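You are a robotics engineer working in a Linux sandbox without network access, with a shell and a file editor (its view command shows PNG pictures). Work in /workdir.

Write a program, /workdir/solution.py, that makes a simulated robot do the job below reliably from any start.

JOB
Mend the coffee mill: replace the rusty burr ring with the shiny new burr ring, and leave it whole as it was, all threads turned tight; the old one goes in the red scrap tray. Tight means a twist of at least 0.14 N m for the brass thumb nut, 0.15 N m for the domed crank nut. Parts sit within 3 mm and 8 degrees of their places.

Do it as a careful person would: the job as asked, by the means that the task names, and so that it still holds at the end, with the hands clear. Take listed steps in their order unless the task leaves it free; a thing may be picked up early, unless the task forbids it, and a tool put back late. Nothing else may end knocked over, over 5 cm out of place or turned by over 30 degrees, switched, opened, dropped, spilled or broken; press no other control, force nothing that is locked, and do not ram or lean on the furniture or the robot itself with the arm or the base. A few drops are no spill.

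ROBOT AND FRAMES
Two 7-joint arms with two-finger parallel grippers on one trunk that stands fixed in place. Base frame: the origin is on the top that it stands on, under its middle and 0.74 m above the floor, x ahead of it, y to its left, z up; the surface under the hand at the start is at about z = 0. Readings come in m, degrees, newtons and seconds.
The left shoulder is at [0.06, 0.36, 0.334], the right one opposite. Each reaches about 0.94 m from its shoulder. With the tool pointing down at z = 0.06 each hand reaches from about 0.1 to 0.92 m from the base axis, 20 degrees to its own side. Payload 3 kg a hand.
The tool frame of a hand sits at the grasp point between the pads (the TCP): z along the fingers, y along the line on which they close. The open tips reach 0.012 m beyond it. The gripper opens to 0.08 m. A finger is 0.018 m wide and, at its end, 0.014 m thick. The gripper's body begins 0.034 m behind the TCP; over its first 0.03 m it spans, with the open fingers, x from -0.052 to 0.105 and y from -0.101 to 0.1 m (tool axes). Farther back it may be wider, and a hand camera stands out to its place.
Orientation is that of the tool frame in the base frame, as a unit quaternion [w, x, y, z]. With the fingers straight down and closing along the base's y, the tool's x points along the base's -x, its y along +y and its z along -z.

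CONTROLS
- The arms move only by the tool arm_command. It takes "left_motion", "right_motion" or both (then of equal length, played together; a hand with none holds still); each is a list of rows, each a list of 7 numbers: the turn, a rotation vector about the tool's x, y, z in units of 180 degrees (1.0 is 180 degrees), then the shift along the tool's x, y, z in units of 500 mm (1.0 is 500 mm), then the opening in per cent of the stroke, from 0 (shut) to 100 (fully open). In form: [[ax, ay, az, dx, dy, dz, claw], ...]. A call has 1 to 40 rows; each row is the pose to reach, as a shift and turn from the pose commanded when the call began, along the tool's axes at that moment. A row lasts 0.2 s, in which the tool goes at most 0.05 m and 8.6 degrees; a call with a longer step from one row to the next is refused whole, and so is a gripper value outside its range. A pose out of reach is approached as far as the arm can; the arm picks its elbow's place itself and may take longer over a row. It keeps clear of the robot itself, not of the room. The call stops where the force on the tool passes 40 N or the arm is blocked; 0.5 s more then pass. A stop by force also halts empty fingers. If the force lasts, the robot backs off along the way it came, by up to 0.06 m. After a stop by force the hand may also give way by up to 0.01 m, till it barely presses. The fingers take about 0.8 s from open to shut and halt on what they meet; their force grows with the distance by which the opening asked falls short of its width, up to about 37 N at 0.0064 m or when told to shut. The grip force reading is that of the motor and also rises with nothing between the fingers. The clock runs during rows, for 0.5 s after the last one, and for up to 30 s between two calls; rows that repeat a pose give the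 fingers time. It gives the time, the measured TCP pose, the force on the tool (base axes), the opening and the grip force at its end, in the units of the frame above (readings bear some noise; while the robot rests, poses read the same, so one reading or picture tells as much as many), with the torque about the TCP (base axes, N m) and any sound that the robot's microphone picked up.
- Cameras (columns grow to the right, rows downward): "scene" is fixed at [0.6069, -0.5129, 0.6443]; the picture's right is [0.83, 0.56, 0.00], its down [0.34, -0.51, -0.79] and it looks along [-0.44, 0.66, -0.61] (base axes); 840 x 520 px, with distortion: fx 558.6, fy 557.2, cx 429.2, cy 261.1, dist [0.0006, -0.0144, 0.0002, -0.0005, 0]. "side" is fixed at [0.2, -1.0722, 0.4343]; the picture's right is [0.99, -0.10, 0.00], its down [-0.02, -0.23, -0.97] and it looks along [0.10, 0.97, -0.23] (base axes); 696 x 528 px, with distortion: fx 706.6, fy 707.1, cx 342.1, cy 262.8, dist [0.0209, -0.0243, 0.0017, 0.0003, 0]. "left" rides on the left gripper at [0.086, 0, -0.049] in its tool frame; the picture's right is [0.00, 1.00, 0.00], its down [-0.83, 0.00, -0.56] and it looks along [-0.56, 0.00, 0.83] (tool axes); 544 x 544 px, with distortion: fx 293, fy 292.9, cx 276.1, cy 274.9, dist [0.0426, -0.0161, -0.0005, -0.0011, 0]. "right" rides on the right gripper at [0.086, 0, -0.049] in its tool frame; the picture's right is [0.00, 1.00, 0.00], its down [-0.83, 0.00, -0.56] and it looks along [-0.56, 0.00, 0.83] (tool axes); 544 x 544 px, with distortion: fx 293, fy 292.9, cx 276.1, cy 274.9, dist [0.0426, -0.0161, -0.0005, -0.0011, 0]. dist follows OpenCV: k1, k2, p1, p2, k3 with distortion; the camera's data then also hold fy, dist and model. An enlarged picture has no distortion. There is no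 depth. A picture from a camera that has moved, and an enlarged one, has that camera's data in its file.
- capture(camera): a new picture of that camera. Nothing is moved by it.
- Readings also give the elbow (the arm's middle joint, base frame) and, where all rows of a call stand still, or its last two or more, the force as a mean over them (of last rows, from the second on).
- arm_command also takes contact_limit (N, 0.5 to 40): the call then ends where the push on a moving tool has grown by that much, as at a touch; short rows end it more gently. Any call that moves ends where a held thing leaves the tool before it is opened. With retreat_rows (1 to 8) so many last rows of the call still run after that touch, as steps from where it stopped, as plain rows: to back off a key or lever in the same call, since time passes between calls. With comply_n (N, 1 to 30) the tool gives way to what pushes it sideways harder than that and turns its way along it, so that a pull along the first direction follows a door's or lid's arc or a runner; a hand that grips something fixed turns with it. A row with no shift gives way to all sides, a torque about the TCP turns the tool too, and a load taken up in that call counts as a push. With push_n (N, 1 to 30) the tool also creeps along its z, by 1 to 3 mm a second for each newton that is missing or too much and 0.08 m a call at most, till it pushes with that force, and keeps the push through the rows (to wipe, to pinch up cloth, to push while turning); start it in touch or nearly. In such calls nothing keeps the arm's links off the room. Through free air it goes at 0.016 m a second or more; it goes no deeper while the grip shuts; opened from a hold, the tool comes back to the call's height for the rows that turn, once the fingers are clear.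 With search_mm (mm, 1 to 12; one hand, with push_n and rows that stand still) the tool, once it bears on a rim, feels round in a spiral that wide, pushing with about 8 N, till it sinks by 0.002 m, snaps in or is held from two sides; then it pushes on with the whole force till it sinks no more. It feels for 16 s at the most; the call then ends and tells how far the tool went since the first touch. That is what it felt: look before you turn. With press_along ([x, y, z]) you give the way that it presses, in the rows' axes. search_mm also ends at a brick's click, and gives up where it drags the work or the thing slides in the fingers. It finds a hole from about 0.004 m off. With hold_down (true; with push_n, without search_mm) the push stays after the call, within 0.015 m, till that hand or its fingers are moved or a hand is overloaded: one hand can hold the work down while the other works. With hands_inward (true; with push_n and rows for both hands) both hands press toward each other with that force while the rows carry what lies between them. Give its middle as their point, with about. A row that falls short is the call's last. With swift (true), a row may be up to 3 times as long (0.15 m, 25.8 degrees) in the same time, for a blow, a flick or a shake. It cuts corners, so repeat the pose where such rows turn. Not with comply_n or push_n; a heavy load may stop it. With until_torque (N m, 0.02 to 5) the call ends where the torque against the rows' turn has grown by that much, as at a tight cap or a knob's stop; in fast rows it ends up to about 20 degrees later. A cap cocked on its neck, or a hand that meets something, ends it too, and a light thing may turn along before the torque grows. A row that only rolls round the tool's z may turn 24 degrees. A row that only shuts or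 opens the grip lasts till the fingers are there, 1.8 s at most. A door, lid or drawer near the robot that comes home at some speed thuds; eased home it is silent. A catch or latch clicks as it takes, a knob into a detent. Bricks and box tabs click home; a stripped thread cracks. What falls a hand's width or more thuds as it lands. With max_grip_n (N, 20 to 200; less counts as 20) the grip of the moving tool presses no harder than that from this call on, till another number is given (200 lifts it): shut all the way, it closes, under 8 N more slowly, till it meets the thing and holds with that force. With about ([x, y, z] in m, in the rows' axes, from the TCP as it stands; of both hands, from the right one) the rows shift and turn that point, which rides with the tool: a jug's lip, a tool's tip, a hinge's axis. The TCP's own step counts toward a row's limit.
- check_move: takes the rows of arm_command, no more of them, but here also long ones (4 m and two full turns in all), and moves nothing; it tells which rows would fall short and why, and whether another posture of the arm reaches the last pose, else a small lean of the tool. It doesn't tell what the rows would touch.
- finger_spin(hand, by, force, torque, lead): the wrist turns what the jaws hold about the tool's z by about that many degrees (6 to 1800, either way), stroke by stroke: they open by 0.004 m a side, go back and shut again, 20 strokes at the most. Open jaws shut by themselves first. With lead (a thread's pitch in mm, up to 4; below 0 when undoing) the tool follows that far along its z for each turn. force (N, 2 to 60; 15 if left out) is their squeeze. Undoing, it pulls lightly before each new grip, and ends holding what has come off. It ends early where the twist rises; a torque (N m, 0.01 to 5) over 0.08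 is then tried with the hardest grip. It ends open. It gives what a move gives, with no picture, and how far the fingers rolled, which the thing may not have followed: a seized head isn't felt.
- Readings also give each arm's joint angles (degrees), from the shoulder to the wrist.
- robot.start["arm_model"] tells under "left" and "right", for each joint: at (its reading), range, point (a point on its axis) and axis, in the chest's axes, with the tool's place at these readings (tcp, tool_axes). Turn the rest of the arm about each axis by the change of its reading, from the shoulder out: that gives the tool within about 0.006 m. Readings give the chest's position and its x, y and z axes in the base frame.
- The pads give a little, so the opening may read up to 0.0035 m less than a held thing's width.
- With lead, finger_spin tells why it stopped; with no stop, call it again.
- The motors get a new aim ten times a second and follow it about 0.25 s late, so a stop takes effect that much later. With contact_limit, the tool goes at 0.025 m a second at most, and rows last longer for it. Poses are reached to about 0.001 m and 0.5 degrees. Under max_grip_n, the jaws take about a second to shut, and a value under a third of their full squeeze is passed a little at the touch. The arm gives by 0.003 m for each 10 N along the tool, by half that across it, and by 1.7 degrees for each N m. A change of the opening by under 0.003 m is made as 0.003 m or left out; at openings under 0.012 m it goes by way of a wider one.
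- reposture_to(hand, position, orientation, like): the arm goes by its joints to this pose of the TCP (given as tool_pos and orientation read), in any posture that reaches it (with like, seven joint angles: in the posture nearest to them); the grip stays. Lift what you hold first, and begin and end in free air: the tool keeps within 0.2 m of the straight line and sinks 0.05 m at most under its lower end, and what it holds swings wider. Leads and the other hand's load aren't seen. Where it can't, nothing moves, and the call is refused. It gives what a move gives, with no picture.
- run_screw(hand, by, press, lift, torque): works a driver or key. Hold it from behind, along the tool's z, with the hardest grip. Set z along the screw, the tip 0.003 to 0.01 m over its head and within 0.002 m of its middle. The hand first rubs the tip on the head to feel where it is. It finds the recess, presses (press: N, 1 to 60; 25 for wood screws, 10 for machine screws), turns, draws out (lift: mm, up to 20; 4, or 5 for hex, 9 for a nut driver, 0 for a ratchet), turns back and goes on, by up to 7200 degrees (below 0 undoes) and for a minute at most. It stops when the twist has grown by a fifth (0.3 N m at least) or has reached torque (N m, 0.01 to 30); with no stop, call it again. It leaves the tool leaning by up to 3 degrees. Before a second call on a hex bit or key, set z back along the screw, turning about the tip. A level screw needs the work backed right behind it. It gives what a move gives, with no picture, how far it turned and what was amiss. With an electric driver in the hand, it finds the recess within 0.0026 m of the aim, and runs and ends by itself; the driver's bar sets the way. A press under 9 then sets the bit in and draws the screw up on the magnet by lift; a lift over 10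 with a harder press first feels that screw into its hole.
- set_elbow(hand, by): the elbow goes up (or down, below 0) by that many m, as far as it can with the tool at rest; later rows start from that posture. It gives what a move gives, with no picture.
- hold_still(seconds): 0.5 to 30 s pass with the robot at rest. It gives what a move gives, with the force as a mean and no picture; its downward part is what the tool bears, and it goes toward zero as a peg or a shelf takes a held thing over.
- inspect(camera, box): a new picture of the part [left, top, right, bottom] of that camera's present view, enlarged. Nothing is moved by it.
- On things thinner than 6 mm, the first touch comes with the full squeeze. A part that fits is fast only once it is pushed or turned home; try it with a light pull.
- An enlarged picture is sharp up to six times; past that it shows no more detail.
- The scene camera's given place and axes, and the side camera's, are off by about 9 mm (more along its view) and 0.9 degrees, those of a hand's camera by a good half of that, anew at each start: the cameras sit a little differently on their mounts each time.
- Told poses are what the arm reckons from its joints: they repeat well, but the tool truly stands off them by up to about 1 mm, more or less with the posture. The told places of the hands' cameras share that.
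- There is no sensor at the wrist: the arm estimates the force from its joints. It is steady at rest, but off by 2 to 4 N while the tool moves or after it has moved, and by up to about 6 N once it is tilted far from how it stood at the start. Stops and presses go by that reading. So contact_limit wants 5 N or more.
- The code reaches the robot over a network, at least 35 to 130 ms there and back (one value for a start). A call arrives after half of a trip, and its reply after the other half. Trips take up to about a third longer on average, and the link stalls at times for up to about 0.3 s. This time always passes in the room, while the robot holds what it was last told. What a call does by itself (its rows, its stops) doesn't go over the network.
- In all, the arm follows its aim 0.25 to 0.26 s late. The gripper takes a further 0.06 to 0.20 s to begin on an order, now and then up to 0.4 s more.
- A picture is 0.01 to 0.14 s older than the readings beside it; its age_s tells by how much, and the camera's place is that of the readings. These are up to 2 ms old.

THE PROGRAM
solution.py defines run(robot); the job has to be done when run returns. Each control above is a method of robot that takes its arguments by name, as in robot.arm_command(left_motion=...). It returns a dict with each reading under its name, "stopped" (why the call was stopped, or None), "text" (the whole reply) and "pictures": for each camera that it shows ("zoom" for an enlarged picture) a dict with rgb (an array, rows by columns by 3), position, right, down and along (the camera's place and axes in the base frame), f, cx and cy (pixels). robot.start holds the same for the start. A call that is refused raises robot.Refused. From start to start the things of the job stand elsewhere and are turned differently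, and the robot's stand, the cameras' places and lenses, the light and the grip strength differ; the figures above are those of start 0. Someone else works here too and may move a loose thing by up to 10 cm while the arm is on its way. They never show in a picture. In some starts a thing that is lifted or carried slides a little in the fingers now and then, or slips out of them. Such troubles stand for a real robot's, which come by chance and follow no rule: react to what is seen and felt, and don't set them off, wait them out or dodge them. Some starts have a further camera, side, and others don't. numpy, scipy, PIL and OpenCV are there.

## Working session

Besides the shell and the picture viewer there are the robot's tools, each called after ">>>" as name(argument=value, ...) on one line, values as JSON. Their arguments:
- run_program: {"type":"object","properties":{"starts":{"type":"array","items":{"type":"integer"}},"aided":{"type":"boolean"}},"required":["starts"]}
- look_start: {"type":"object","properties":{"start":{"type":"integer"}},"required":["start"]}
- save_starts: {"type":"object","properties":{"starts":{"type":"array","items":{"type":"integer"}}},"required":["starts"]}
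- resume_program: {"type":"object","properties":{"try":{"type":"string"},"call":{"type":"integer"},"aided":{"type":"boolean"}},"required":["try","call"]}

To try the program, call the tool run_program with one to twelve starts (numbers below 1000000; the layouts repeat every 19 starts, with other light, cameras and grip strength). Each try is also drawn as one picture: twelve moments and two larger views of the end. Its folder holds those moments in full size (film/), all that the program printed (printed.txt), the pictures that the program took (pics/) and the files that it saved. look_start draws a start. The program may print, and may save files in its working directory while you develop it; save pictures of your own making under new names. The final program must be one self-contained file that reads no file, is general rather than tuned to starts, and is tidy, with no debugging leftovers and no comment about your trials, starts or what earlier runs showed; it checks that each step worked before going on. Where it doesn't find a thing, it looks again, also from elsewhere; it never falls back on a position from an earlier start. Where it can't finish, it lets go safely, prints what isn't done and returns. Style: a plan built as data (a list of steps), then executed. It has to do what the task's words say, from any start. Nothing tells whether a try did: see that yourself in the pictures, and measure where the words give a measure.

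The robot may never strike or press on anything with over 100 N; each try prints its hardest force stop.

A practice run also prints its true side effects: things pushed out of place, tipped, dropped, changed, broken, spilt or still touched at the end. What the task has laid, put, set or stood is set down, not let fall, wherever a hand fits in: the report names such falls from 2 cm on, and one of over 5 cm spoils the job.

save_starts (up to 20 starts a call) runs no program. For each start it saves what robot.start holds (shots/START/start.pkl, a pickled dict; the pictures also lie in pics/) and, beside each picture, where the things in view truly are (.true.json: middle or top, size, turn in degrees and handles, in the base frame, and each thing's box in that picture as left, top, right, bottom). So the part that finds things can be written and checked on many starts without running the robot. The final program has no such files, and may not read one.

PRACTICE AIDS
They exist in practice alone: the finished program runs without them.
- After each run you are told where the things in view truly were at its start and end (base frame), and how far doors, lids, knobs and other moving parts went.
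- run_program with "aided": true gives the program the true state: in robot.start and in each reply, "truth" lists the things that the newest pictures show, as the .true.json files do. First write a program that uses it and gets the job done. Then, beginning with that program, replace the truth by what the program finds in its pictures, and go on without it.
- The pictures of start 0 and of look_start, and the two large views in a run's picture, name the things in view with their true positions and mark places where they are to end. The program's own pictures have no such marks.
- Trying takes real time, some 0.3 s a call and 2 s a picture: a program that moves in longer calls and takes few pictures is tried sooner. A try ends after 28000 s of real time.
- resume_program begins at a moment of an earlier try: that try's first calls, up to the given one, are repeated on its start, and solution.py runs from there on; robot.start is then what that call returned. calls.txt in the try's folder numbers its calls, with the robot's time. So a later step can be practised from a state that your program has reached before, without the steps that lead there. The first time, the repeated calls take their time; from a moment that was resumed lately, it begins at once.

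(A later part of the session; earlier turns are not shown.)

```bash
cd /workdir; cat dev/a1_frames.py dev/a2_shapes.py; tail -60 runs/058_start72/log.txt | cut -c1-220
```

```text
"""Mend the coffee mill: strip it, swap the burr ring, build it up again and tighten the nuts."""
from collections import namedtuple
from contextlib import suppress
from functools import cached_property, partial
from itertools import product

import cv2
import numpy as np
from scipy.spatial import ConvexHull
from scipy.spatial.transform import Rotation

# ---------------------------------------------------------------- frames

UP = np.array([0.0, 0.0, 1.0])
FINGERS_DOWN = np.diag([-1.0, 1.0, -1.0])


def vec(x, y, z=0.0):
    return np.array([x, y, z], float)


def turn(axis, degrees):
    return Rotation.from_euler(axis, degrees, degrees=True).as_matrix()


def heading(degrees):
    return vec(np.cos(np.radians(degrees)), np.sin(np.radians(degrees)))


def bearing(v):
    return np.degrees(np.arctan2(v[1], v[0]))


def wrap(degrees, period=360.0):
    return (degrees + period / 2) % period - period / 2


def unit(v):
    return v / np.maximum(np.linalg.norm(v, axis=-1, keepdims=True), 1e-12)


def level_gap(a, b):
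    return float(np.hypot(a[0] - b[0], a[1] - b[1]))


def rotvec(R):
    return Rotation.from_matrix(R).as_rotvec()


class Pose:
    """A rigid frame: origin p and axes R."""

    def __init__(self, p, R=np.eye(3)):
        self.p, self.R = np.array(p, float), np.array(R, float)

    def __matmul__(self, other):
        return Pose(self.p + self.R @ other.p, self.R @ other.R)

    def inv(self):
        return Pose(-self.R.T @ self.p, self.R.T)

    def out(self, points):
        return np.asarray(points, float) @ self.R.T + self.p

    def into(self, points):
        return (np.asarray(points, float) - self.p) @ self.R

    def shifted(self, by):
        return Pose(self.p + by, self.R)

    def raised(self, dz):
        return self.shifted(dz * UP)

    def at_height(self, z):
        return self.raised(z - self.p[2])

    def spun(self, degrees):
        """Turned about the vertical through its own origin."""
        return Pose(self.p, turn('z', degrees) @ self.R)

    def nudged(self, twist):
        """Shifted and turned (a rotation vector) along its own axes."""
        return self @ Pose(twist[:3], Rotation.from_rotvec(twist[3:]).as_matrix())

    def toward(self, other, share):
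        step = Rotation.from_rotvec(share * rotvec(self.R.T @ other.R)).as_matrix()
        return Pose(self.p + share * (other.p - self.p), self.R @ step)

    def angle_to(self, other):
        return float(np.degrees(np.linalg.norm(rotvec(self.R.T @ other.R))))

    @property
    def yaw(self):
        return bearing(self.R[:, 0])

    @property
    def tilt(self):
        return float(np.degrees(np.arccos(np.clip(self.R[2, 2], -1, 1))))


def standing(p, yaw=0.0):
    return Pose(p, turn('z', yaw))


def tool(p, yaw, tilt=0.0):
    """Fingers down, the camera looking toward yaw; a positive tilt swings the camera up over the TCP."""
    return Pose(p, turn('z', yaw) @ FINGERS_DOWN @ turn('y', tilt))


# ---------------------------------------------------------------- shapes of the things

class Shape:
    """Convex pieces (corners, planes) and the edges that a picture can show (two ends, two face normals)."""

    def __init__(self, pieces=(), edges=()):
        self.pieces, self.edges = list(pieces), np.reshape(edges, (-1, 4, 3))

    def __add__(self, other):
        return Shape(self.pieces + other.pieces, np.concatenate([self.edges, other.edges]))

    def placed(self, pose):
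        pieces = []
        for corners, planes in self.pieces:
            normals = planes[:, :3] @ pose.R.T
            pieces.append((pose.out(corners), np.c_[normals, planes[:, 3] - normals @ pose.p]))
        return Shape(pieces, np.concatenate([pose.out(self.edges[:, :2]), self.edges[:, 2:] @ pose.R.T], 1))

    def at(self, x, y, z=0.0):
        return self.placed(Pose((x, y, z)))

    def plain(self):
        """The same bulk, with no edges to match."""
        return Shape(self.pieces)

    @property
    def corners(self):
        return np.concatenate([corners for corners, _ in self.pieces])

    def distance(self, points):
        """A lower bound of the distance from each point."""
        nearest = np.full(points.shape[:-1], np.inf)
        for corners, planes in self.pieces:
            gap = np.linalg.norm(points - np.clip(points, corners.min(0), corners.max(0)), axis=-1)
            near = gap < 0.14
            beyond = (points[near] @ planes[:, :3].T + planes[:, 3]).max(-1)
            gap[near] = np.where(beyond < 0, beyond, np.maximum(beyond, gap[near]))
            nearest = np.minimum(nearest, gap)
        return nearest

    def hides(self, points, eye):
        hidden = np.zeros(len(points), bool)
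        for _, planes in self.pieces:
            near = points @ planes[:, :3].T + planes[:, 3] + 2e-4
            rise = planes[:, :3] @ eye + planes[:, 3] - near
            crossing = -near / np.where(np.abs(rise) < 1e-9, 1e-9, rise)
            enters = np.where(rise < 0, crossing, 0).max(1, initial=0)
            hidden |= enters < np.where(rise >= 0, crossing, 1).min(1, initial=1)
        return hidden


def solid(corners):
    hull = ConvexHull(corners)
    normals = hull.equations[:, :3]
    edges = [[*hull.points[np.delete(hull.simplices[face], k)], normals[face], normals[other]]
             for face in range(len(normals)) for k, other in enumerate(hull.neighbors[face])
             if other > face and normals[face] @ normals[other] < 0.99999]
    return Shape([(hull.points[hull.vertices], np.unique(hull.equations.round(7), axis=0))], edges)


def layer(outline, z):
    return np.c_[outline, np.full(len(outline), z)]


def prism(outline, low, high):
    return solid(np.r_[layer(outline, low), layer(outline, high)])


def disc(radius, sides=32):
    return np.array([radius * heading(360 * i / sides)[:2] for i in range(sides)])


def oblong(length, width):
    return np.array([(1, 1), (-1, 1), (-1, -1), (1, -1)]) * [length / 2, width / 2]


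def lathe(*profile, sides=32):
    """A convex body of revolution from (radius, height) pairs."""
    return solid(np.concatenate([layer(disc(radius, sides), z) for radius, z in profile]))


def rod(a, b, radius):
    ends = Rotation.align_vectors([b - a], [UP])[0].apply(layer(disc(radius, 10), 0))
    return solid(np.r_[a + ends, b + ends])


def mark(outline, z):
    """The rim of a hole or hollow in a level face."""
    points = layer(outline, z)
    return Shape(edges=[[a, b, UP, -UP] for a, b in zip(points, np.roll(points, -1, 0))])


def mirrored(quarter):
    quarter = np.array(quarter)
    half = np.r_[quarter, quarter[::-1] * [-1, 1]]
    return np.r_[half, -half]


STUD_REACH, STUD_BEARING, PLATE_TOP = 0.068, 45.0, 0.090
STUDS = [STUD_REACH * heading(STUD_BEARING + half_turn) for half_turn in (0, 180)]
KNOB_REACH, PITCH, THREAD_LENGTH = 0.079, 0.001, 0.006

RING_OUTLINE = mirrored([(0.0228, 0.0), (0.0197, 0.0114), (0.0131, 0.018)])
RING = prism(RING_OUTLINE, 0, 0.022) + mark(disc(0.0138), 0.022)
THUMB_NUT = (lathe((0.007, 0), (0.007, 0.005)) + lathe((0.011, 0.004), (0.011, 0.016)) +
             mark(disc(0.0034, 16), 0) + mark(disc(0.0034, 16), 0.016))
DOME_NUT = (lathe((0.0078, 0), (0.0078, 0.006)) + lathe((0.012, 0.0052), (0.012, 0.0139)) +
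            lathe((0.011, 0.013), (0.011, 0.017), (0.005, 0.0194), (0.001, 0.02)) + mark(disc(0.0034, 16), 0) + mark(disc(0.011), 0.017))
KNOB = (lathe((0.0058, 0.005), (0.0058, 0.014), sides=16) + mark(disc(0.008), 0.038) +
        lathe((0.0058, 0.0127), (0.012, 0.019), (0.012, 0.0318), (0.008, 0.038)))
CRANK = (lathe((0.01, 0), (0.01, 0.014)) + mark(oblong(0.008, 0.008), 0.014) +
         prism(oblong(0.084, 0.0112), 0, 0.0053).at(0.042, 0) + KNOB.at(KNOB_REACH, 0))
CUP = lathe((0.028, 0.022), (0.031, 0.04), (0.0317, 0.056), sides=48)
HOPPER = (prism(mirrored([(0.0788, 0.0088), (0.0768, 0.0108)]), 0, 0.005) + lathe((0.0294, 0.004), (0.0294, 0.016)) +
          lathe((0.028, 0.016), (0.028, 0.022)).plain() + CUP +
          mark(disc(0.0289, 48), 0.056) + mark(disc(0.01), 0.0567) +
          mark(disc(0.0036, 16), 0.005).at(STUD_REACH, 0) + mark(disc(0.0036, 16), 0.005).at(-STUD_REACH, 0))
BOX = (prism(oblong(0.136, 0.136), 0, 0.008) + prism(oblong(0.116, 0.116), 0, 0.086) +
       prism(oblong(0.128, 0.128), 0.082, PLATE_TOP) + prism(oblong(0.016, 0.02), 0.023, 0.04).at(0, -0.066).plain() +
       lathe((0.005, 0.1), (0.005, 0.147), sides=16) + prism(oblong(0.007, 0.007), 0.146, 0.161) +
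       lathe((0.003, 0.16), (0.003, 0.174), sides=16) +
       sum((lathe((0.003, 0.089), (0.003, 0.108), sides=16).at(*stud) for stud in STUDS), Shape()))
TRAY_FLOOR = 0.004
TRAY = (Shape(edges=prism(mirrored([(0.065, 0.042), (0.0627, 0.0477), (0.057, 0.05)]), 0, 0.022).edges) +
        sum((prism(oblong(0.116, 0.003), 0, 0.022).at(0, side * 0.048) + prism(oblong(0.003, 0.086), 0, 0.022).at(side * 0.063, 0)
             for side in (-1, 1)), Shape()).plain())
LEAFLET = solid([(x, y, z) for x in (-0.21, 0.21) for y, z in ((0, 0), (0.139, 0.265), (0.193, 0))])


def finger_shape(width):
    """Both fingers in the tool frame."""
    pad = prism(oblong(0.018, 0.014), -0.0063, 0.009).at(0, 0.007)
    stem = solid(np.r_[layer(oblong(0.018, 0.012) + [0, 0.01], -0.006), layer(oblong(0.024, 0.024) + [0, 0.032], -0.04)])
    finger = (pad + stem).plain().at(0, width / 2)
    return finger + finger.placed(standing(np.zeros(3), 180))
  shift second thumb nut 
  =ease_of_taking second thumb nut 24 grips -9.00 0
  =ease_of_taking second thumb nut 24 grips -9.00 1
  pick_up second thumb nut 
PRINT screw on the second thumb nut: the hand finds no way there
  recover  
    #606 t1141.2 Rarm1 p[0.4839, -0.0925, 0.26] F[0.0, 1.0, 0.5] Tz-0.09 w0.0799 g0.0 J[48, -3, -16, 133, -1, 50, -57]  
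    #607 t1142.9 Rarm6 p[0.4841, -0.0917, 0.28] F[0.5, 0.5, -1.9] Tz0.02 w0.0799 g0.0 J[48, -4, -16, 132, -2, 53, -56]  
STEP refit second thumb nut call 607 t1142.9
  =ease_if_turned  0 1.88
  shift second thumb nut 
  =ease_of_taking second thumb nut 24 grips -9.00 0
  =ease_of_taking second thumb nut 24 grips -9.00 1
  pick_up second thumb nut 
PRINT screw on the second thumb nut: the hand finds no way there
  recover  
    #608 t1146.1 Rarm1 p[0.4842, -0.0918, 0.2798] F[0.5, 0.6, -1.8] Tz0.02 w0.0799 g0.1 J[48, -4, -16, 132, -2, 53, -56]  
    #609 t1147.8 Rarm6 p[0.4841, -0.0919, 0.3001] F[-1.6, 0.7, -0.2] Tz-0.09 w0.0799 g0.2 J[48, -6, -15, 130, -2, 56, -56]  
STEP refit second thumb nut call 609 t1147.8
  =ease_if_turned  0 1.88
  shift second thumb nut 
  =ease_of_taking second thumb nut 24 grips -9.00 0
  =ease_of_taking second thumb nut 24 grips -9.00 1
  pick_up second thumb nut 
PRINT screw on the second thumb nut: the hand finds no way there
  recover  
    #610 t1151.0 Rarm1 p[0.484, -0.0919, 0.2998] F[-1.6, 0.7, -0.2] Tz-0.1 w0.0799 g0.0 J[48, -6, -15, 130, -2, 56, -56]  
    #611 t1152.9 Rarm6 p[0.4837, -0.0917, 0.3202] F[1.0, 1.5, -2.0] Tz-0.02 w0.0799 g0.0 J[48, -7, -15, 128, -2, 59, -56]  
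STEP refit second thumb nut call 611 t1152.9
  =ease_if_turned  0 1.88
  shift second thumb nut 
  =ease_of_taking second thumb nut 24 grips -9.00 0
  =ease_of_taking second thumb nut 24 grips -9.00 1
  pick_up second thumb nut 
PRINT screw on the second thumb nut: the hand finds no way there
  recover  
    #612 t1156.2 Rarm1 p[0.4836, -0.0918, 0.3202] F[1.0, 1.4, -2.0] Tz-0.01 w0.0799 g0.1 J[48, -7, -15, 128, -2, 59, -56]  
    #613 t1158.0 Rarm6 p[0.4843, -0.0922, 0.3402] F[-0.8, 1.3, -1.1] Tz-0.21 w0.0799 g0.1 J[48, -8, -15, 126, -3, 62, -56]  
STEP refit second thumb nut call 613 t1158.0
  =ease_if_turned  0 1.88
  shift second thumb nut 
  =ease_of_taking second thumb nut 24 grips -9.00 0
  =ease_of_taking second thumb nut 24 grips -9.00 1
  pick_up second thumb nut 
PRINT screw on the second thumb nut: the hand finds no way there
  recover  
    #614 t1161.1 Rarm1 p[0.4843, -0.0922, 0.34] F[-0.9, 1.3, -1.0] Tz-0.19 w0.0799 g0.1 J[48, -8, -15, 126, -3, 62, -56]  
    #615 t1162.8 Rarm6 p[0.4843, -0.0921, 0.3605] F[0.3, 0.7, -1.5] Tz-0.3 w0.0799 g0.1 J[47, -9, -14, 124, -3, 65, -56]  
STEP refit second thumb nut call 615 t1162.8
  =ease_if_turned  0 1.88
  shift second thumb nut 
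  =ease_of_taking second thumb nut 24 grips -9.00 0
  =ease_of_taking second thumb nut 24 grips -9.00 1
  pick_up second thumb nut 
PRINT screw on the second thumb nut: the hand finds no way there
  recover  
    #616 t1166.1 Rarm1 p[0.4843, -0.0921, 0.3602] F[0.3, 0.7, -1.5] Tz-0.3 w0.0799 g0.1 J[47, -9, -14, 124, -3, 65, -56]  
    #617 t1167.8 Rarm6 p[0.4838, -0.0924, 0.3805] F[0.6, 0.6, -1.0] Tz-0.25 w0.0799 g0.1 J[47, -10, -14, 122, -3, 68, -56]  
PRINT Not done: screw on the second thumb nut; stand the mill as it stood ; fit the crank; screw on the domed nut; turn back the crank; tighten the domed nut; square up the crank; check on the rusty burr ring
END 1167.8 617
```

```bash
cd /workdir; cat dev/a3_sight.py dev/a4_search.py dev/a6_arm.py; ls runs/058_start72
```

```text
# ---------------------------------------------------------------- matching shapes to pictures

LENS_DIP = 34.23
NOMINAL_MOUNT = Pose((0.0861, 0, -0.0497), turn('y', -LENS_DIP) @ turn('z', 90))
MOUNT_PLAY = np.array([0.004, 0.004, 0.007, 0.01, 0.01, 0.01])
ON_TABLE = np.array([0.02, 0.02, 0, 0, 0, 0.3])
ADRIFT = np.array([0.01, 0.01, 0.003, 0.12, 0.12, 0.3])
ON_SEAT = np.array([0.001, 0.001, 0.004, 0.05, 0.05, 0.2])
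ONE_VIEW = np.array([0.002, 0.002, 0, 0, 0, 0])
SCAN_DIRECTIONS = 12


class View:
    """An undistorted picture of the hand camera, with the tool pose, the fingers and their load at that moment."""

    def __init__(self, picture, hand, mount):
        self.image = picture['rgb'].astype(np.float32)
        self.f, self.centre = picture['f'], np.array([picture['cx'], picture['cy']])
        axes = Rotation.from_matrix(np.array([picture['right'], picture['down'], picture['along']]).T).as_matrix()
        self.tool = Pose(picture['position'], axes) @ NOMINAL_MOUNT.inv()
        self.hand, self.mount = hand.placed(self.tool), mount
        self.soft = cv2.GaussianBlur(16 * np.sqrt(self.image + 6), (0, 0), 1.0)

    @property
    def camera(self):
        return self.tool @ self.mount

    def pixels(self, points, camera=None):
        local = (camera or self.camera).into(points)
        return self.centre + self.f * local[..., :2] / np.maximum(local[..., 2:], 1e-3)

    def holds(self, pixels, border=3):
        return ((pixels > border) & (pixels < np.array(self.image.shape[1::-1]) - 1 - border)).all(-1)

    def outline(self, shape, others=Shape(), spacing=6.0):
        """Points along the edges of a placed shape that show here, and the directions across them in the picture."""
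        eye = self.camera.p
        a, b, first, second = shape.edges.transpose(1, 0, 2)
        front = [((eye - a) * normal).sum(1) > 0 for normal in (first, second)]
        shown = (front[0] != front[1]) | (front[0] & ((first * second).sum(1) < 0.5))
        a, b = a[shown], b[shown]
        span = self.pixels(b) - self.pixels(a)
        ends = np.cumsum(np.minimum(np.linalg.norm(span, axis=1), 2000) + 1e-9)
        along = np.arange(spacing / 2, ends[-1] if len(ends) else 0, spacing)
        edge = np.searchsorted(ends, along)
        share = (ends[edge] - along) / np.diff(ends, prepend=0)[edge]
        points, across = a[edge] + share[:, None] * (b - a)[edge], unit(span[edge, ::-1] * [1, -1])
        inside = self.holds(self.pixels(points))
        points, across = points[inside], across[inside]
        seen = ~(shape + others + self.hand).hides(points, eye)
        return points[seen], across[seen]

    @cached_property
    def edge_maps(self):
        """For each direction across an edge: how clearly (0 to 1) each pixel lies on such an edge."""
        down, right = np.gradient(self.soft, axis=(0, 1))
        squares = np.array([((x * right + y * down) ** 2).sum(2) for x, y in disc(1, 2 * SCAN_DIRECTIONS)[:SCAN_DIRECTIONS]], np.float32)
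        along = np.roll(squares, SCAN_DIRECTIONS // 2, 0)
        return np.maximum(squares - 3 * along, 0) / (squares + along + 25)

    def edge_offsets(self, pixels, across, reach):
        """For each pixel: how far across the likeliest edge lies, and how sure (0 to 1) that edge is."""
        steps = np.arange(-np.ceil(reach) - 2, np.ceil(reach) + 3)
        line = pixels[:, None] + steps[:, None] * across[:, None]
        profile = 0
        for side in (-2, 0, 2):
            at = (line + side * (across[:, ::-1] * [1, -1])[:, None]).astype(np.float32)
            profile = profile + cv2.remap(self.soft, at, None, cv2.INTER_LINEAR, borderMode=cv2.BORDER_REPLICATE) / 3
        slope = np.linalg.norm(profile[:, 2:] - profile[:, :-2], axis=2) / 2
        before, here, after = slope[:, :-2], slope[:, 1:-1], slope[:, 2:]
        sure = np.where((here >= before) & (here > after), here ** 2 / (here ** 2 + 36), 0)
        rows = np.arange(len(pixels))
        best = (sure * here ** 0.3 * np.exp(-0.5 * (steps[2:-2] / (0.7 * reach)) ** 2)).argmax(1)
        before, here, after = before[rows, best], here[rows, best], after[rows, best]
        return steps[2:-2][best] + 0.5 * (after - before) / np.maximum(2 * here - before - after, 1e-6), sure[rows, best]


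def match(views, shape, pose, freedom, reach, others=Shape(), mount_play=np.zeros(6)):
    """Moves a shape (and, given mount_play, the camera on the hand) till its edges lie on those of the pictures.

    freedom is the expected error of the pose along and about its own axes, reach how far off (m) an edge may be at
    first. Gives the pose and the share of the shape's edges that the pictures bear out.
    """
    spread, mount = np.r_[freedom, mount_play], views[0].mount
    free, state, support = np.flatnonzero(spread), np.zeros(12), 0.0
    for gap in np.r_[np.geomspace(reach, 0.0006, 7), 0.0005, 0.0005]:
        now = pose.nudged(state[:6])
        slopes, misses, weights, borne = [], [], [], []
        for view in views:
            view.mount = mount.nudged(state[6:])
            points, across = view.outline(shape.placed(now), others)
            if not len(points):
                continue
            pixels = view.pixels(points)
            span = max(2.5, gap * view.f / np.median(np.linalg.norm(points - view.camera.p, axis=1)))
            offset, sure = view.edge_offsets(pixels, across, span)
            moved = [view.pixels(pose.nudged(trial[:6]).out(now.into(points)), view.tool @ mount.nudged(trial[6:]))
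                     for trial in state + 1e-5 * np.eye(12)[free]]
            slopes.append(((moved - pixels) * across).sum(2).T / 1e-5 / span)
            misses.append(offset / span)
            weights.append(sure)
            borne.extend(sure * (np.abs(offset) < 0.6 * span))
        if len(borne) < 12:
            return now, 0.0
        slopes, misses, weights, step = np.concatenate(slopes), np.concatenate(misses), np.concatenate(weights), np.zeros(len(free))
        for _ in range(4):
            weighted = slopes.T * weights / (1 + ((misses - slopes @ step) / 0.35) ** 2)
            step = np.linalg.solve(weighted @ slopes + np.diag(spread[free] ** -2.0),
                                   weighted @ misses - state[free] / spread[free] ** 2)
        state[free] += step
        support = float(np.mean(borne))
    for view in views:
        view.mount = mount.nudged(state[6:])
    return pose.nudged(state[:6]), support


def evidence(views, shape, others):
    """How well (0 to 1) the pictures show a placed shape, by the direction of edges that they bear out least."""
    centre, score, shown, whole = standing(shape.corners.mean(0)), 0.0, 0, 1
    shape = shape.placed(centre.inv())
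    for view in views:
        fitted = shape.placed(match([view], shape, centre, ONE_VIEW, 0.004, others)[0])
        points, across = view.outline(fitted, others)
        whole += len(view.outline(fitted)[0])
        if len(points):
            span = max(2.5, 0.0005 * view.f / np.linalg.norm(centre.p - view.camera.p))
            offset, sure = view.edge_offsets(view.pixels(points), across, span)
            weights = (across @ disc(1, 12)[:6].T) ** 4
            score += len(points) * ((sure * (np.abs(offset) < 0.6 * span)) @ weights / (weights.sum(0) + 1)).min()
            shown += len(points)
    return score / np.sqrt((shown + 1) * whole)


def edge_scan(views, shape, places, yaws, step):
    """Tries a shape at each yaw and each of some places, a step apart; gives the best score (0 to 1) and its pose."""
    centre, scores, counts = places.mean(0), np.zeros((len(yaws), len(places))), np.zeros((len(yaws), 1))
    for view in views:
        scale = view.f / np.linalg.norm(centre - view.camera.p)
        blot = 2 * int(0.6 * step * scale) + 1
        maps = np.pad([cv2.blur(cv2.dilate(edges, np.ones((blot, blot))), (blot, blot)) for edges in view.edge_maps], [[0], [1], [1]])
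        shifts = np.rint(view.pixels(places) - view.pixels(centre)).astype(int)
        for i, yaw in enumerate(yaws):
            points, across = view.outline(shape.placed(standing(centre, yaw)), spacing=1.5 * step * scale)
            directions = np.rint(np.arctan2(across[:, 1], across[:, 0]) / np.pi * SCAN_DIRECTIONS).astype(int) % SCAN_DIRECTIONS
            at = np.clip(np.rint(view.pixels(points)).astype(int)[:, None] + shifts + 1, 0, np.array(maps.shape[:0:-1]) - 1)
            scores[i] += maps[directions[:, None], at[..., 1], at[..., 0]].sum(0)
            counts[i] += len(points)
    scores /= counts + 5
    yaw, place = np.unravel_index(scores.argmax(), scores.shape)
    return scores[yaw, place], standing(places[place], yaws[yaw])


# ---------------------------------------------------------------- finding things by their colours

CELL = 0.004
PLAN_X, PLAN_Y = np.arange(-0.14, 0.8, CELL), np.arange(-0.62, 0.62, CELL)
PLAN_GRID = np.stack(np.meshgrid(PLAN_X, PLAN_Y, indexing='ij'), -1)


def ramp(values, low, high):
    return np.clip((values - low) / (high - low), 0, 1)


def colour_maps(view):
    """How much (0 to 1) each pixel of a wide view has each colour, judged against the table top."""
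    rgb = cv2.GaussianBlur(view.image, (0, 0), 1.0) + 4
    rgb /= np.median(rgb[60:330, 100:444].reshape(-1, 3), axis=0)
    value, spread = rgb.max(2), np.ptp(rgb, axis=2) + 1e-6
    hue = (rgb[..., 1] - rgb[..., 2]) / spread + 2 * (rgb[..., 0] < 0.9 * value)
    vivid = ramp(spread / value, 0.18, 0.33)
    bare = (1 - vivid) * ramp(value, 0.35, 0.55)
    red, brass = vivid * ramp(hue, 0.25, 0.15), vivid * ramp(hue, 0.5, 0.6) * ramp(hue, 1.2, 1.0)
    return {'bare': bare, 'filled': 1 - bare, 'dark': ramp(value, 0.8, 0.4), 'red': red, 'brass': brass,
            'brown': vivid * ramp(hue, 0.15, 0.25) * ramp(hue, 0.65, 0.55)}


def covered(view, shape, margin=3):
    """The pixels that a placed shape takes up."""
    mask = np.zeros(view.image.shape[:2], np.uint8)
    for corners, _ in shape.pieces:
        ahead = corners[view.camera.into(corners)[:, 2] > 0.01]
        if len(ahead) > 2:
            cv2.fillConvexPoly(mask, cv2.convexHull(view.pixels(ahead).astype(np.int32)), 1)
    return cv2.dilate(mask, np.ones((2 * margin + 1,) * 2, np.uint8)) > 0


def inland(area):
    """How far (m) each cell of the plan lies within the outer border of the largest patch of an area."""
    area = np.pad(area, 1).astype(np.uint8)
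    border = max(cv2.findContours(area, cv2.RETR_EXTERNAL, cv2.CHAIN_APPROX_SIMPLE)[0], key=cv2.contourArea)
    return CELL * cv2.distanceTransform(cv2.fillPoly(0 * area, [border], 1), cv2.DIST_L2, 5)[1:-1, 1:-1]


def colour_search(views, probes, period, others=Shape(), count=3):
    """The likeliest places (score up to 1, pose) of a thing, given as (colour, weight, height, outline points) probes."""
    yaws = np.arange(0, period, 3.0) if period else [0.0]
    sights = [(view, colour_maps(view), ~covered(view, others + view.hand)) for view in views]
    scores = np.ones((len(yaws), len(PLAN_X), len(PLAN_Y)), np.float32)
    for colour, weight, z, points in probes:
        level, votes = np.dstack([PLAN_GRID, np.full(PLAN_GRID.shape[:2], z)]), 0
        for view, colours, seen in sights:
            votes = votes + cv2.remap(np.dstack([colours[colour] * seen, seen]).astype(np.float32),
                                      view.pixels(level).astype(np.float32), None, cv2.INTER_LINEAR)
        border = int(np.linalg.norm(points, axis=1).max() / CELL) + 2
        agreement = np.pad((votes[..., 0] + 0.02) / (votes[..., 1] + 0.05), border)
        for score, yaw in zip(scores, yaws):
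            cells = border + np.rint(points @ turn('z', yaw)[:2, :2].T / CELL).astype(int)
            mean = sum(agreement[i:i + len(PLAN_X), j:j + len(PLAN_Y)] for i, j in cells) / len(cells)
            score *= mean ** (weight / sum(probe[1] for probe in probes))
    found, best = [], cv2.GaussianBlur(scores.max(0), (0, 0), 0.7)
    for _ in range(count):
        i, j = np.unravel_index(best.argmax(), best.shape)
        found.append((float(best[i, j]), standing(vec(*PLAN_GRID[i, j]), yaws[scores[:, i, j].argmax()])))
        best[np.linalg.norm(PLAN_GRID - PLAN_GRID[i, j], axis=2) < 0.035] = 0
    return found


def rim(length, width, step=0.015):
    """Points along the sides of an oblong."""
    corners = oblong(length, width)
    return np.concatenate([np.linspace(a, b, int(np.linalg.norm(b - a) / step) + 1, endpoint=False)
                           for a, b in zip(corners, np.roll(corners, -1, 0))])


def on_page(colour, weight, up, across):
    """A probe on the leaning page of the leaflet, `up` from its lower edge."""
    return colour, weight, 0.883 * up, np.array([(x, 0.469 * up) for x in across])


BOX_COLOURS = [('filled', 2, PLATE_TOP, rim(0.116, 0.116)), ('filled', 2, 0.008, rim(0.124, 0.124)),
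               ('brown', 1, PLATE_TOP, rim(0.1, 0.1)), ('bare', 1, PLATE_TOP, rim(0.144, 0.144))]
TRAY_COLOURS = [('red', 1, 0.022, rim(0.118, 0.088)), ('red', 1, 0.004, rim(0.06, 0.04)), ('bare', 1, 0.022, rim(0.146, 0.116))]
RING_COLOURS = [('dark', 2, 0.018, disc(0.005, 6)), ('bare', 1, 0.022, disc(0.018, 12)), ('bare', 1, 0, disc(0.042, 16))]
RUSTY_RING_COLOURS = [('filled', 1, 0.022, disc(0.018, 12)), ('brown', 1, 0.022, disc(0.018, 12)), ('bare', 1, 0, disc(0.042, 16))]
THUMB_NUT_COLOURS = [('brass', 2, 0.012, disc(0.006, 6)), ('bare', 1, 0, disc(0.028, 12))]
DOME_NUT_COLOURS = [('dark', 1, 0.008, disc(0.007, 8)), ('bare', 3, 0, disc(0.024, 12))]
CRANK_COLOURS = [('dark', 1, 0.004, np.linspace((0, 0), (0.06, 0), 8)), ('brown', 1, 0.03, disc(0.005, 4) + [KNOB_REACH, 0]),
                 ('bare', 1, 0, rim(0.14, 0.056) + [0.04, 0])]
HOPPER_COLOURS = [('dark', 1, 0.005, np.array([(x, 0) for x in (-0.075, -0.06, -0.045, 0.045, 0.06, 0.075)])),
                  ('filled', 1, 0.04, disc(0.022, 8)), ('bare', 1, 0, rim(0.19, 0.11))]
LEAFLET_COLOURS = [on_page('brown', 2, 0.034, (-0.12, -0.102, -0.084, 0.072, 0.095, 0.118)),
                   on_page('brown', 2, 0.06, (-0.12, -0.102, -0.084, 0.072, 0.095, 0.112)),
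                   on_page('bare', 2, 0.04, (-0.19, -0.15, -0.055, 0, 0.048, 0.145, 0.19)),
                   on_page('brown', 1, 0.124, (-0.165, -0.14, -0.064, -0.04)),
                   on_page('bare', 1, 0.124, (-0.195, -0.102, 0, 0.115, 0.155)),
                   on_page('brown', 1, 0.208, (-0.165, -0.14, -0.06, -0.04, 0.02, 0.08, 0.14, 0.165)),
                   on_page('bare', 1, 0.235, (-0.19, -0.102, -0.008, 0.112, 0.195))]


# ---------------------------------------------------------------- driving an arm

ROW_SHIFT, ROW_TURN, ROW_ROLL, MAX_ROWS, FULL_OPENING = 0.04, 8.0, 23.9, 40, 0.08


class Trouble(Exception):
    """A step did not go as planned."""


class NoWay(Trouble):
    """The arm can't get where it should."""


class Arm:
    """One arm: its last readings, the pose it was last told (aim), its moves and its camera."""

    def __init__(self, robot, side):
        self.robot, self.side, self.chain = robot, side, Chain(robot.start, side)
        self.note(robot.start)
        self.aim, self.opening, self.mount = self.pose, min(self.width, FULL_OPENING), NOMINAL_MOUNT
        self.lens = robot.start['pictures'][side]

    def note(self, reply):
        w, x, y, z = reply[self.side + '_orientation']
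        self.pose = Pose(reply[self.side + '_tool_pos'], Rotation.from_quat([x, y, z, w]).as_matrix())
        self.joints = np.radians(reply[self.side + '_joint angles'])
        self.width = reply[self.side + '_gripper_width']
        self.force = np.array(reply[self.side + '_ft_force'])
        self.torque = np.array(reply[self.side + '_wrist_torque'])
        self.stopped = reply.get('stopped') or ('out of reach' if 'out of reach' in reply.get('text', '') else None)

    @property
    def sag(self):
        """How far the tool stands above (or below) its aim."""
        return self.pose.p[2] - self.aim.p[2]

    def rows(self, path):
        rows, turned = [], np.zeros(3)
        for pose, opening in path:
            local = self.aim.inv() @ pose
            shortest = rotvec(local.R) / np.pi
            turned = min(shortest, shortest - 2 * unit(shortest), key=lambda way, last=turned: np.linalg.norm(way - last))
            rows.append([*turned.tolist(), *(local.p / 0.5).tolist(), float(100 * min(opening / FULL_OPENING, 1))])
        return {self.side + '_motion': rows}

    def reaches(self, poses):
        """Whether the robot says that it can pass through these poses from where it stands."""
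        return 'fall short' not in self.robot.check_move(**self.rows([(pose, self.opening) for pose in poses]))['text']

    def play(self, path, **limits):
        """Runs a list of (pose, opening) and tells whether it ran to its end."""
        for first in range(0, len(path), MAX_ROWS):
            part = path[first:first + MAX_ROWS]
            self.note(self.robot.arm_command(**self.rows(part), **limits))
            self.aim, self.opening = part[-1]
            if self.stopped:
                self.aim = self.pose
                return False
        return True

    def go(self, goal, opening=None, shift=ROW_SHIFT, rest=0, **limits):
        local = self.aim.inv() @ goal
        rolls_only = np.abs(np.r_[local.p[:2], local.R[:2, 2]]).max() < 1e-7
        poses = between(self.aim, goal, shift, ROW_ROLL if rolls_only else ROW_TURN) + [goal] * rest
        return self.play([(pose, self.opening if opening is None else opening) for pose in poses], **limits)

    def grip(self, opening):
        return self.play([(self.aim, opening)])

    def feel_in(self):
        """Presses the held thing down and feels round in a spiral till it sinks."""
        self.play([(self.aim, 0)] * 3, push_n=8, search_mm=3, press_along=(-self.aim.R[2]).tolist())
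        self.aim = self.pose

    def resists(self, twist):
        """Whether the nut between the fingers withstands this twist (N m) in the way that tightens it."""
        self.note(self.robot.finger_spin(hand=self.side, by=12, force=60, torque=twist, lead=1000 * PITCH))
        self.aim = self.pose
        return 'torque asked' in (self.stopped or '')

    def swing(self, goal, joints):
        """Goes by the joints to a pose in free air; tells whether the robot agreed to."""
        x, y, z, w = Rotation.from_matrix(goal.R).as_quat().tolist()
        try:
            self.note(self.robot.reposture_to(hand=self.side, position=goal.p.tolist(), orientation=[w, x, y, z],
                                              like=np.degrees(joints).tolist()))
        except self.robot.Refused:
            return False
        self.aim = self.pose if self.stopped else goal
        return True

    def fold(self, degrees):
        """Goes to these joint angles; tells whether the robot agreed to."""
        p, R, _, _ = self.chain.forward(np.radians([degrees]))
        return self.swing(Pose(p[0], R[0]), np.radians(degrees))

    def insist(self, done):
        if not done:
            raise Trouble(f'the {self.side} arm was stopped: {self.stopped}')

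    def look(self, point=None, size=0.0, load=Shape()):
        """A picture of `size` m round a point, or of all that the camera sees; the load may hide some of it."""
        side = len(self.lens['rgb'])
        middle, half = np.full(2, side / 2), side / 2
        if point is not None:
            x, y, depth = (self.pose @ self.mount).into(point)
            half = np.clip(self.lens['f'] * size / 2 / max(depth, 0.02), side / 12, half)
            middle = [self.lens['cx'], self.lens['cy']] + self.lens['f'] * np.array([x, y]) / max(depth, 0.02)
        left, top = np.clip(middle - half, 0, side - 2 * half).astype(int).tolist()
        box = [left, top, left + int(2 * half), top + int(2 * half)]
        picture = self.robot.inspect(camera=self.side, box=box)['pictures']['zoom']
        return View(picture, finger_shape(self.width) + load, self.mount)
calls.txt
dbg.pkl
film
film.png
log.txt
pics
printed.txt
solution.py
state_0.pkl
state_101.pkl
state_181.pkl
state_219.pkl
state_249.pkl
state_281.pkl
state_315.pkl
state_333.pkl
state_39.pkl
state_409.pkl
state_462.pkl
state_481.pkl
state_574.pkl
state_607.pkl
state_609.pkl
state_611.pkl
state_613.pkl
state_615.pkl
state_617.pkl
state_74.pkl
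```

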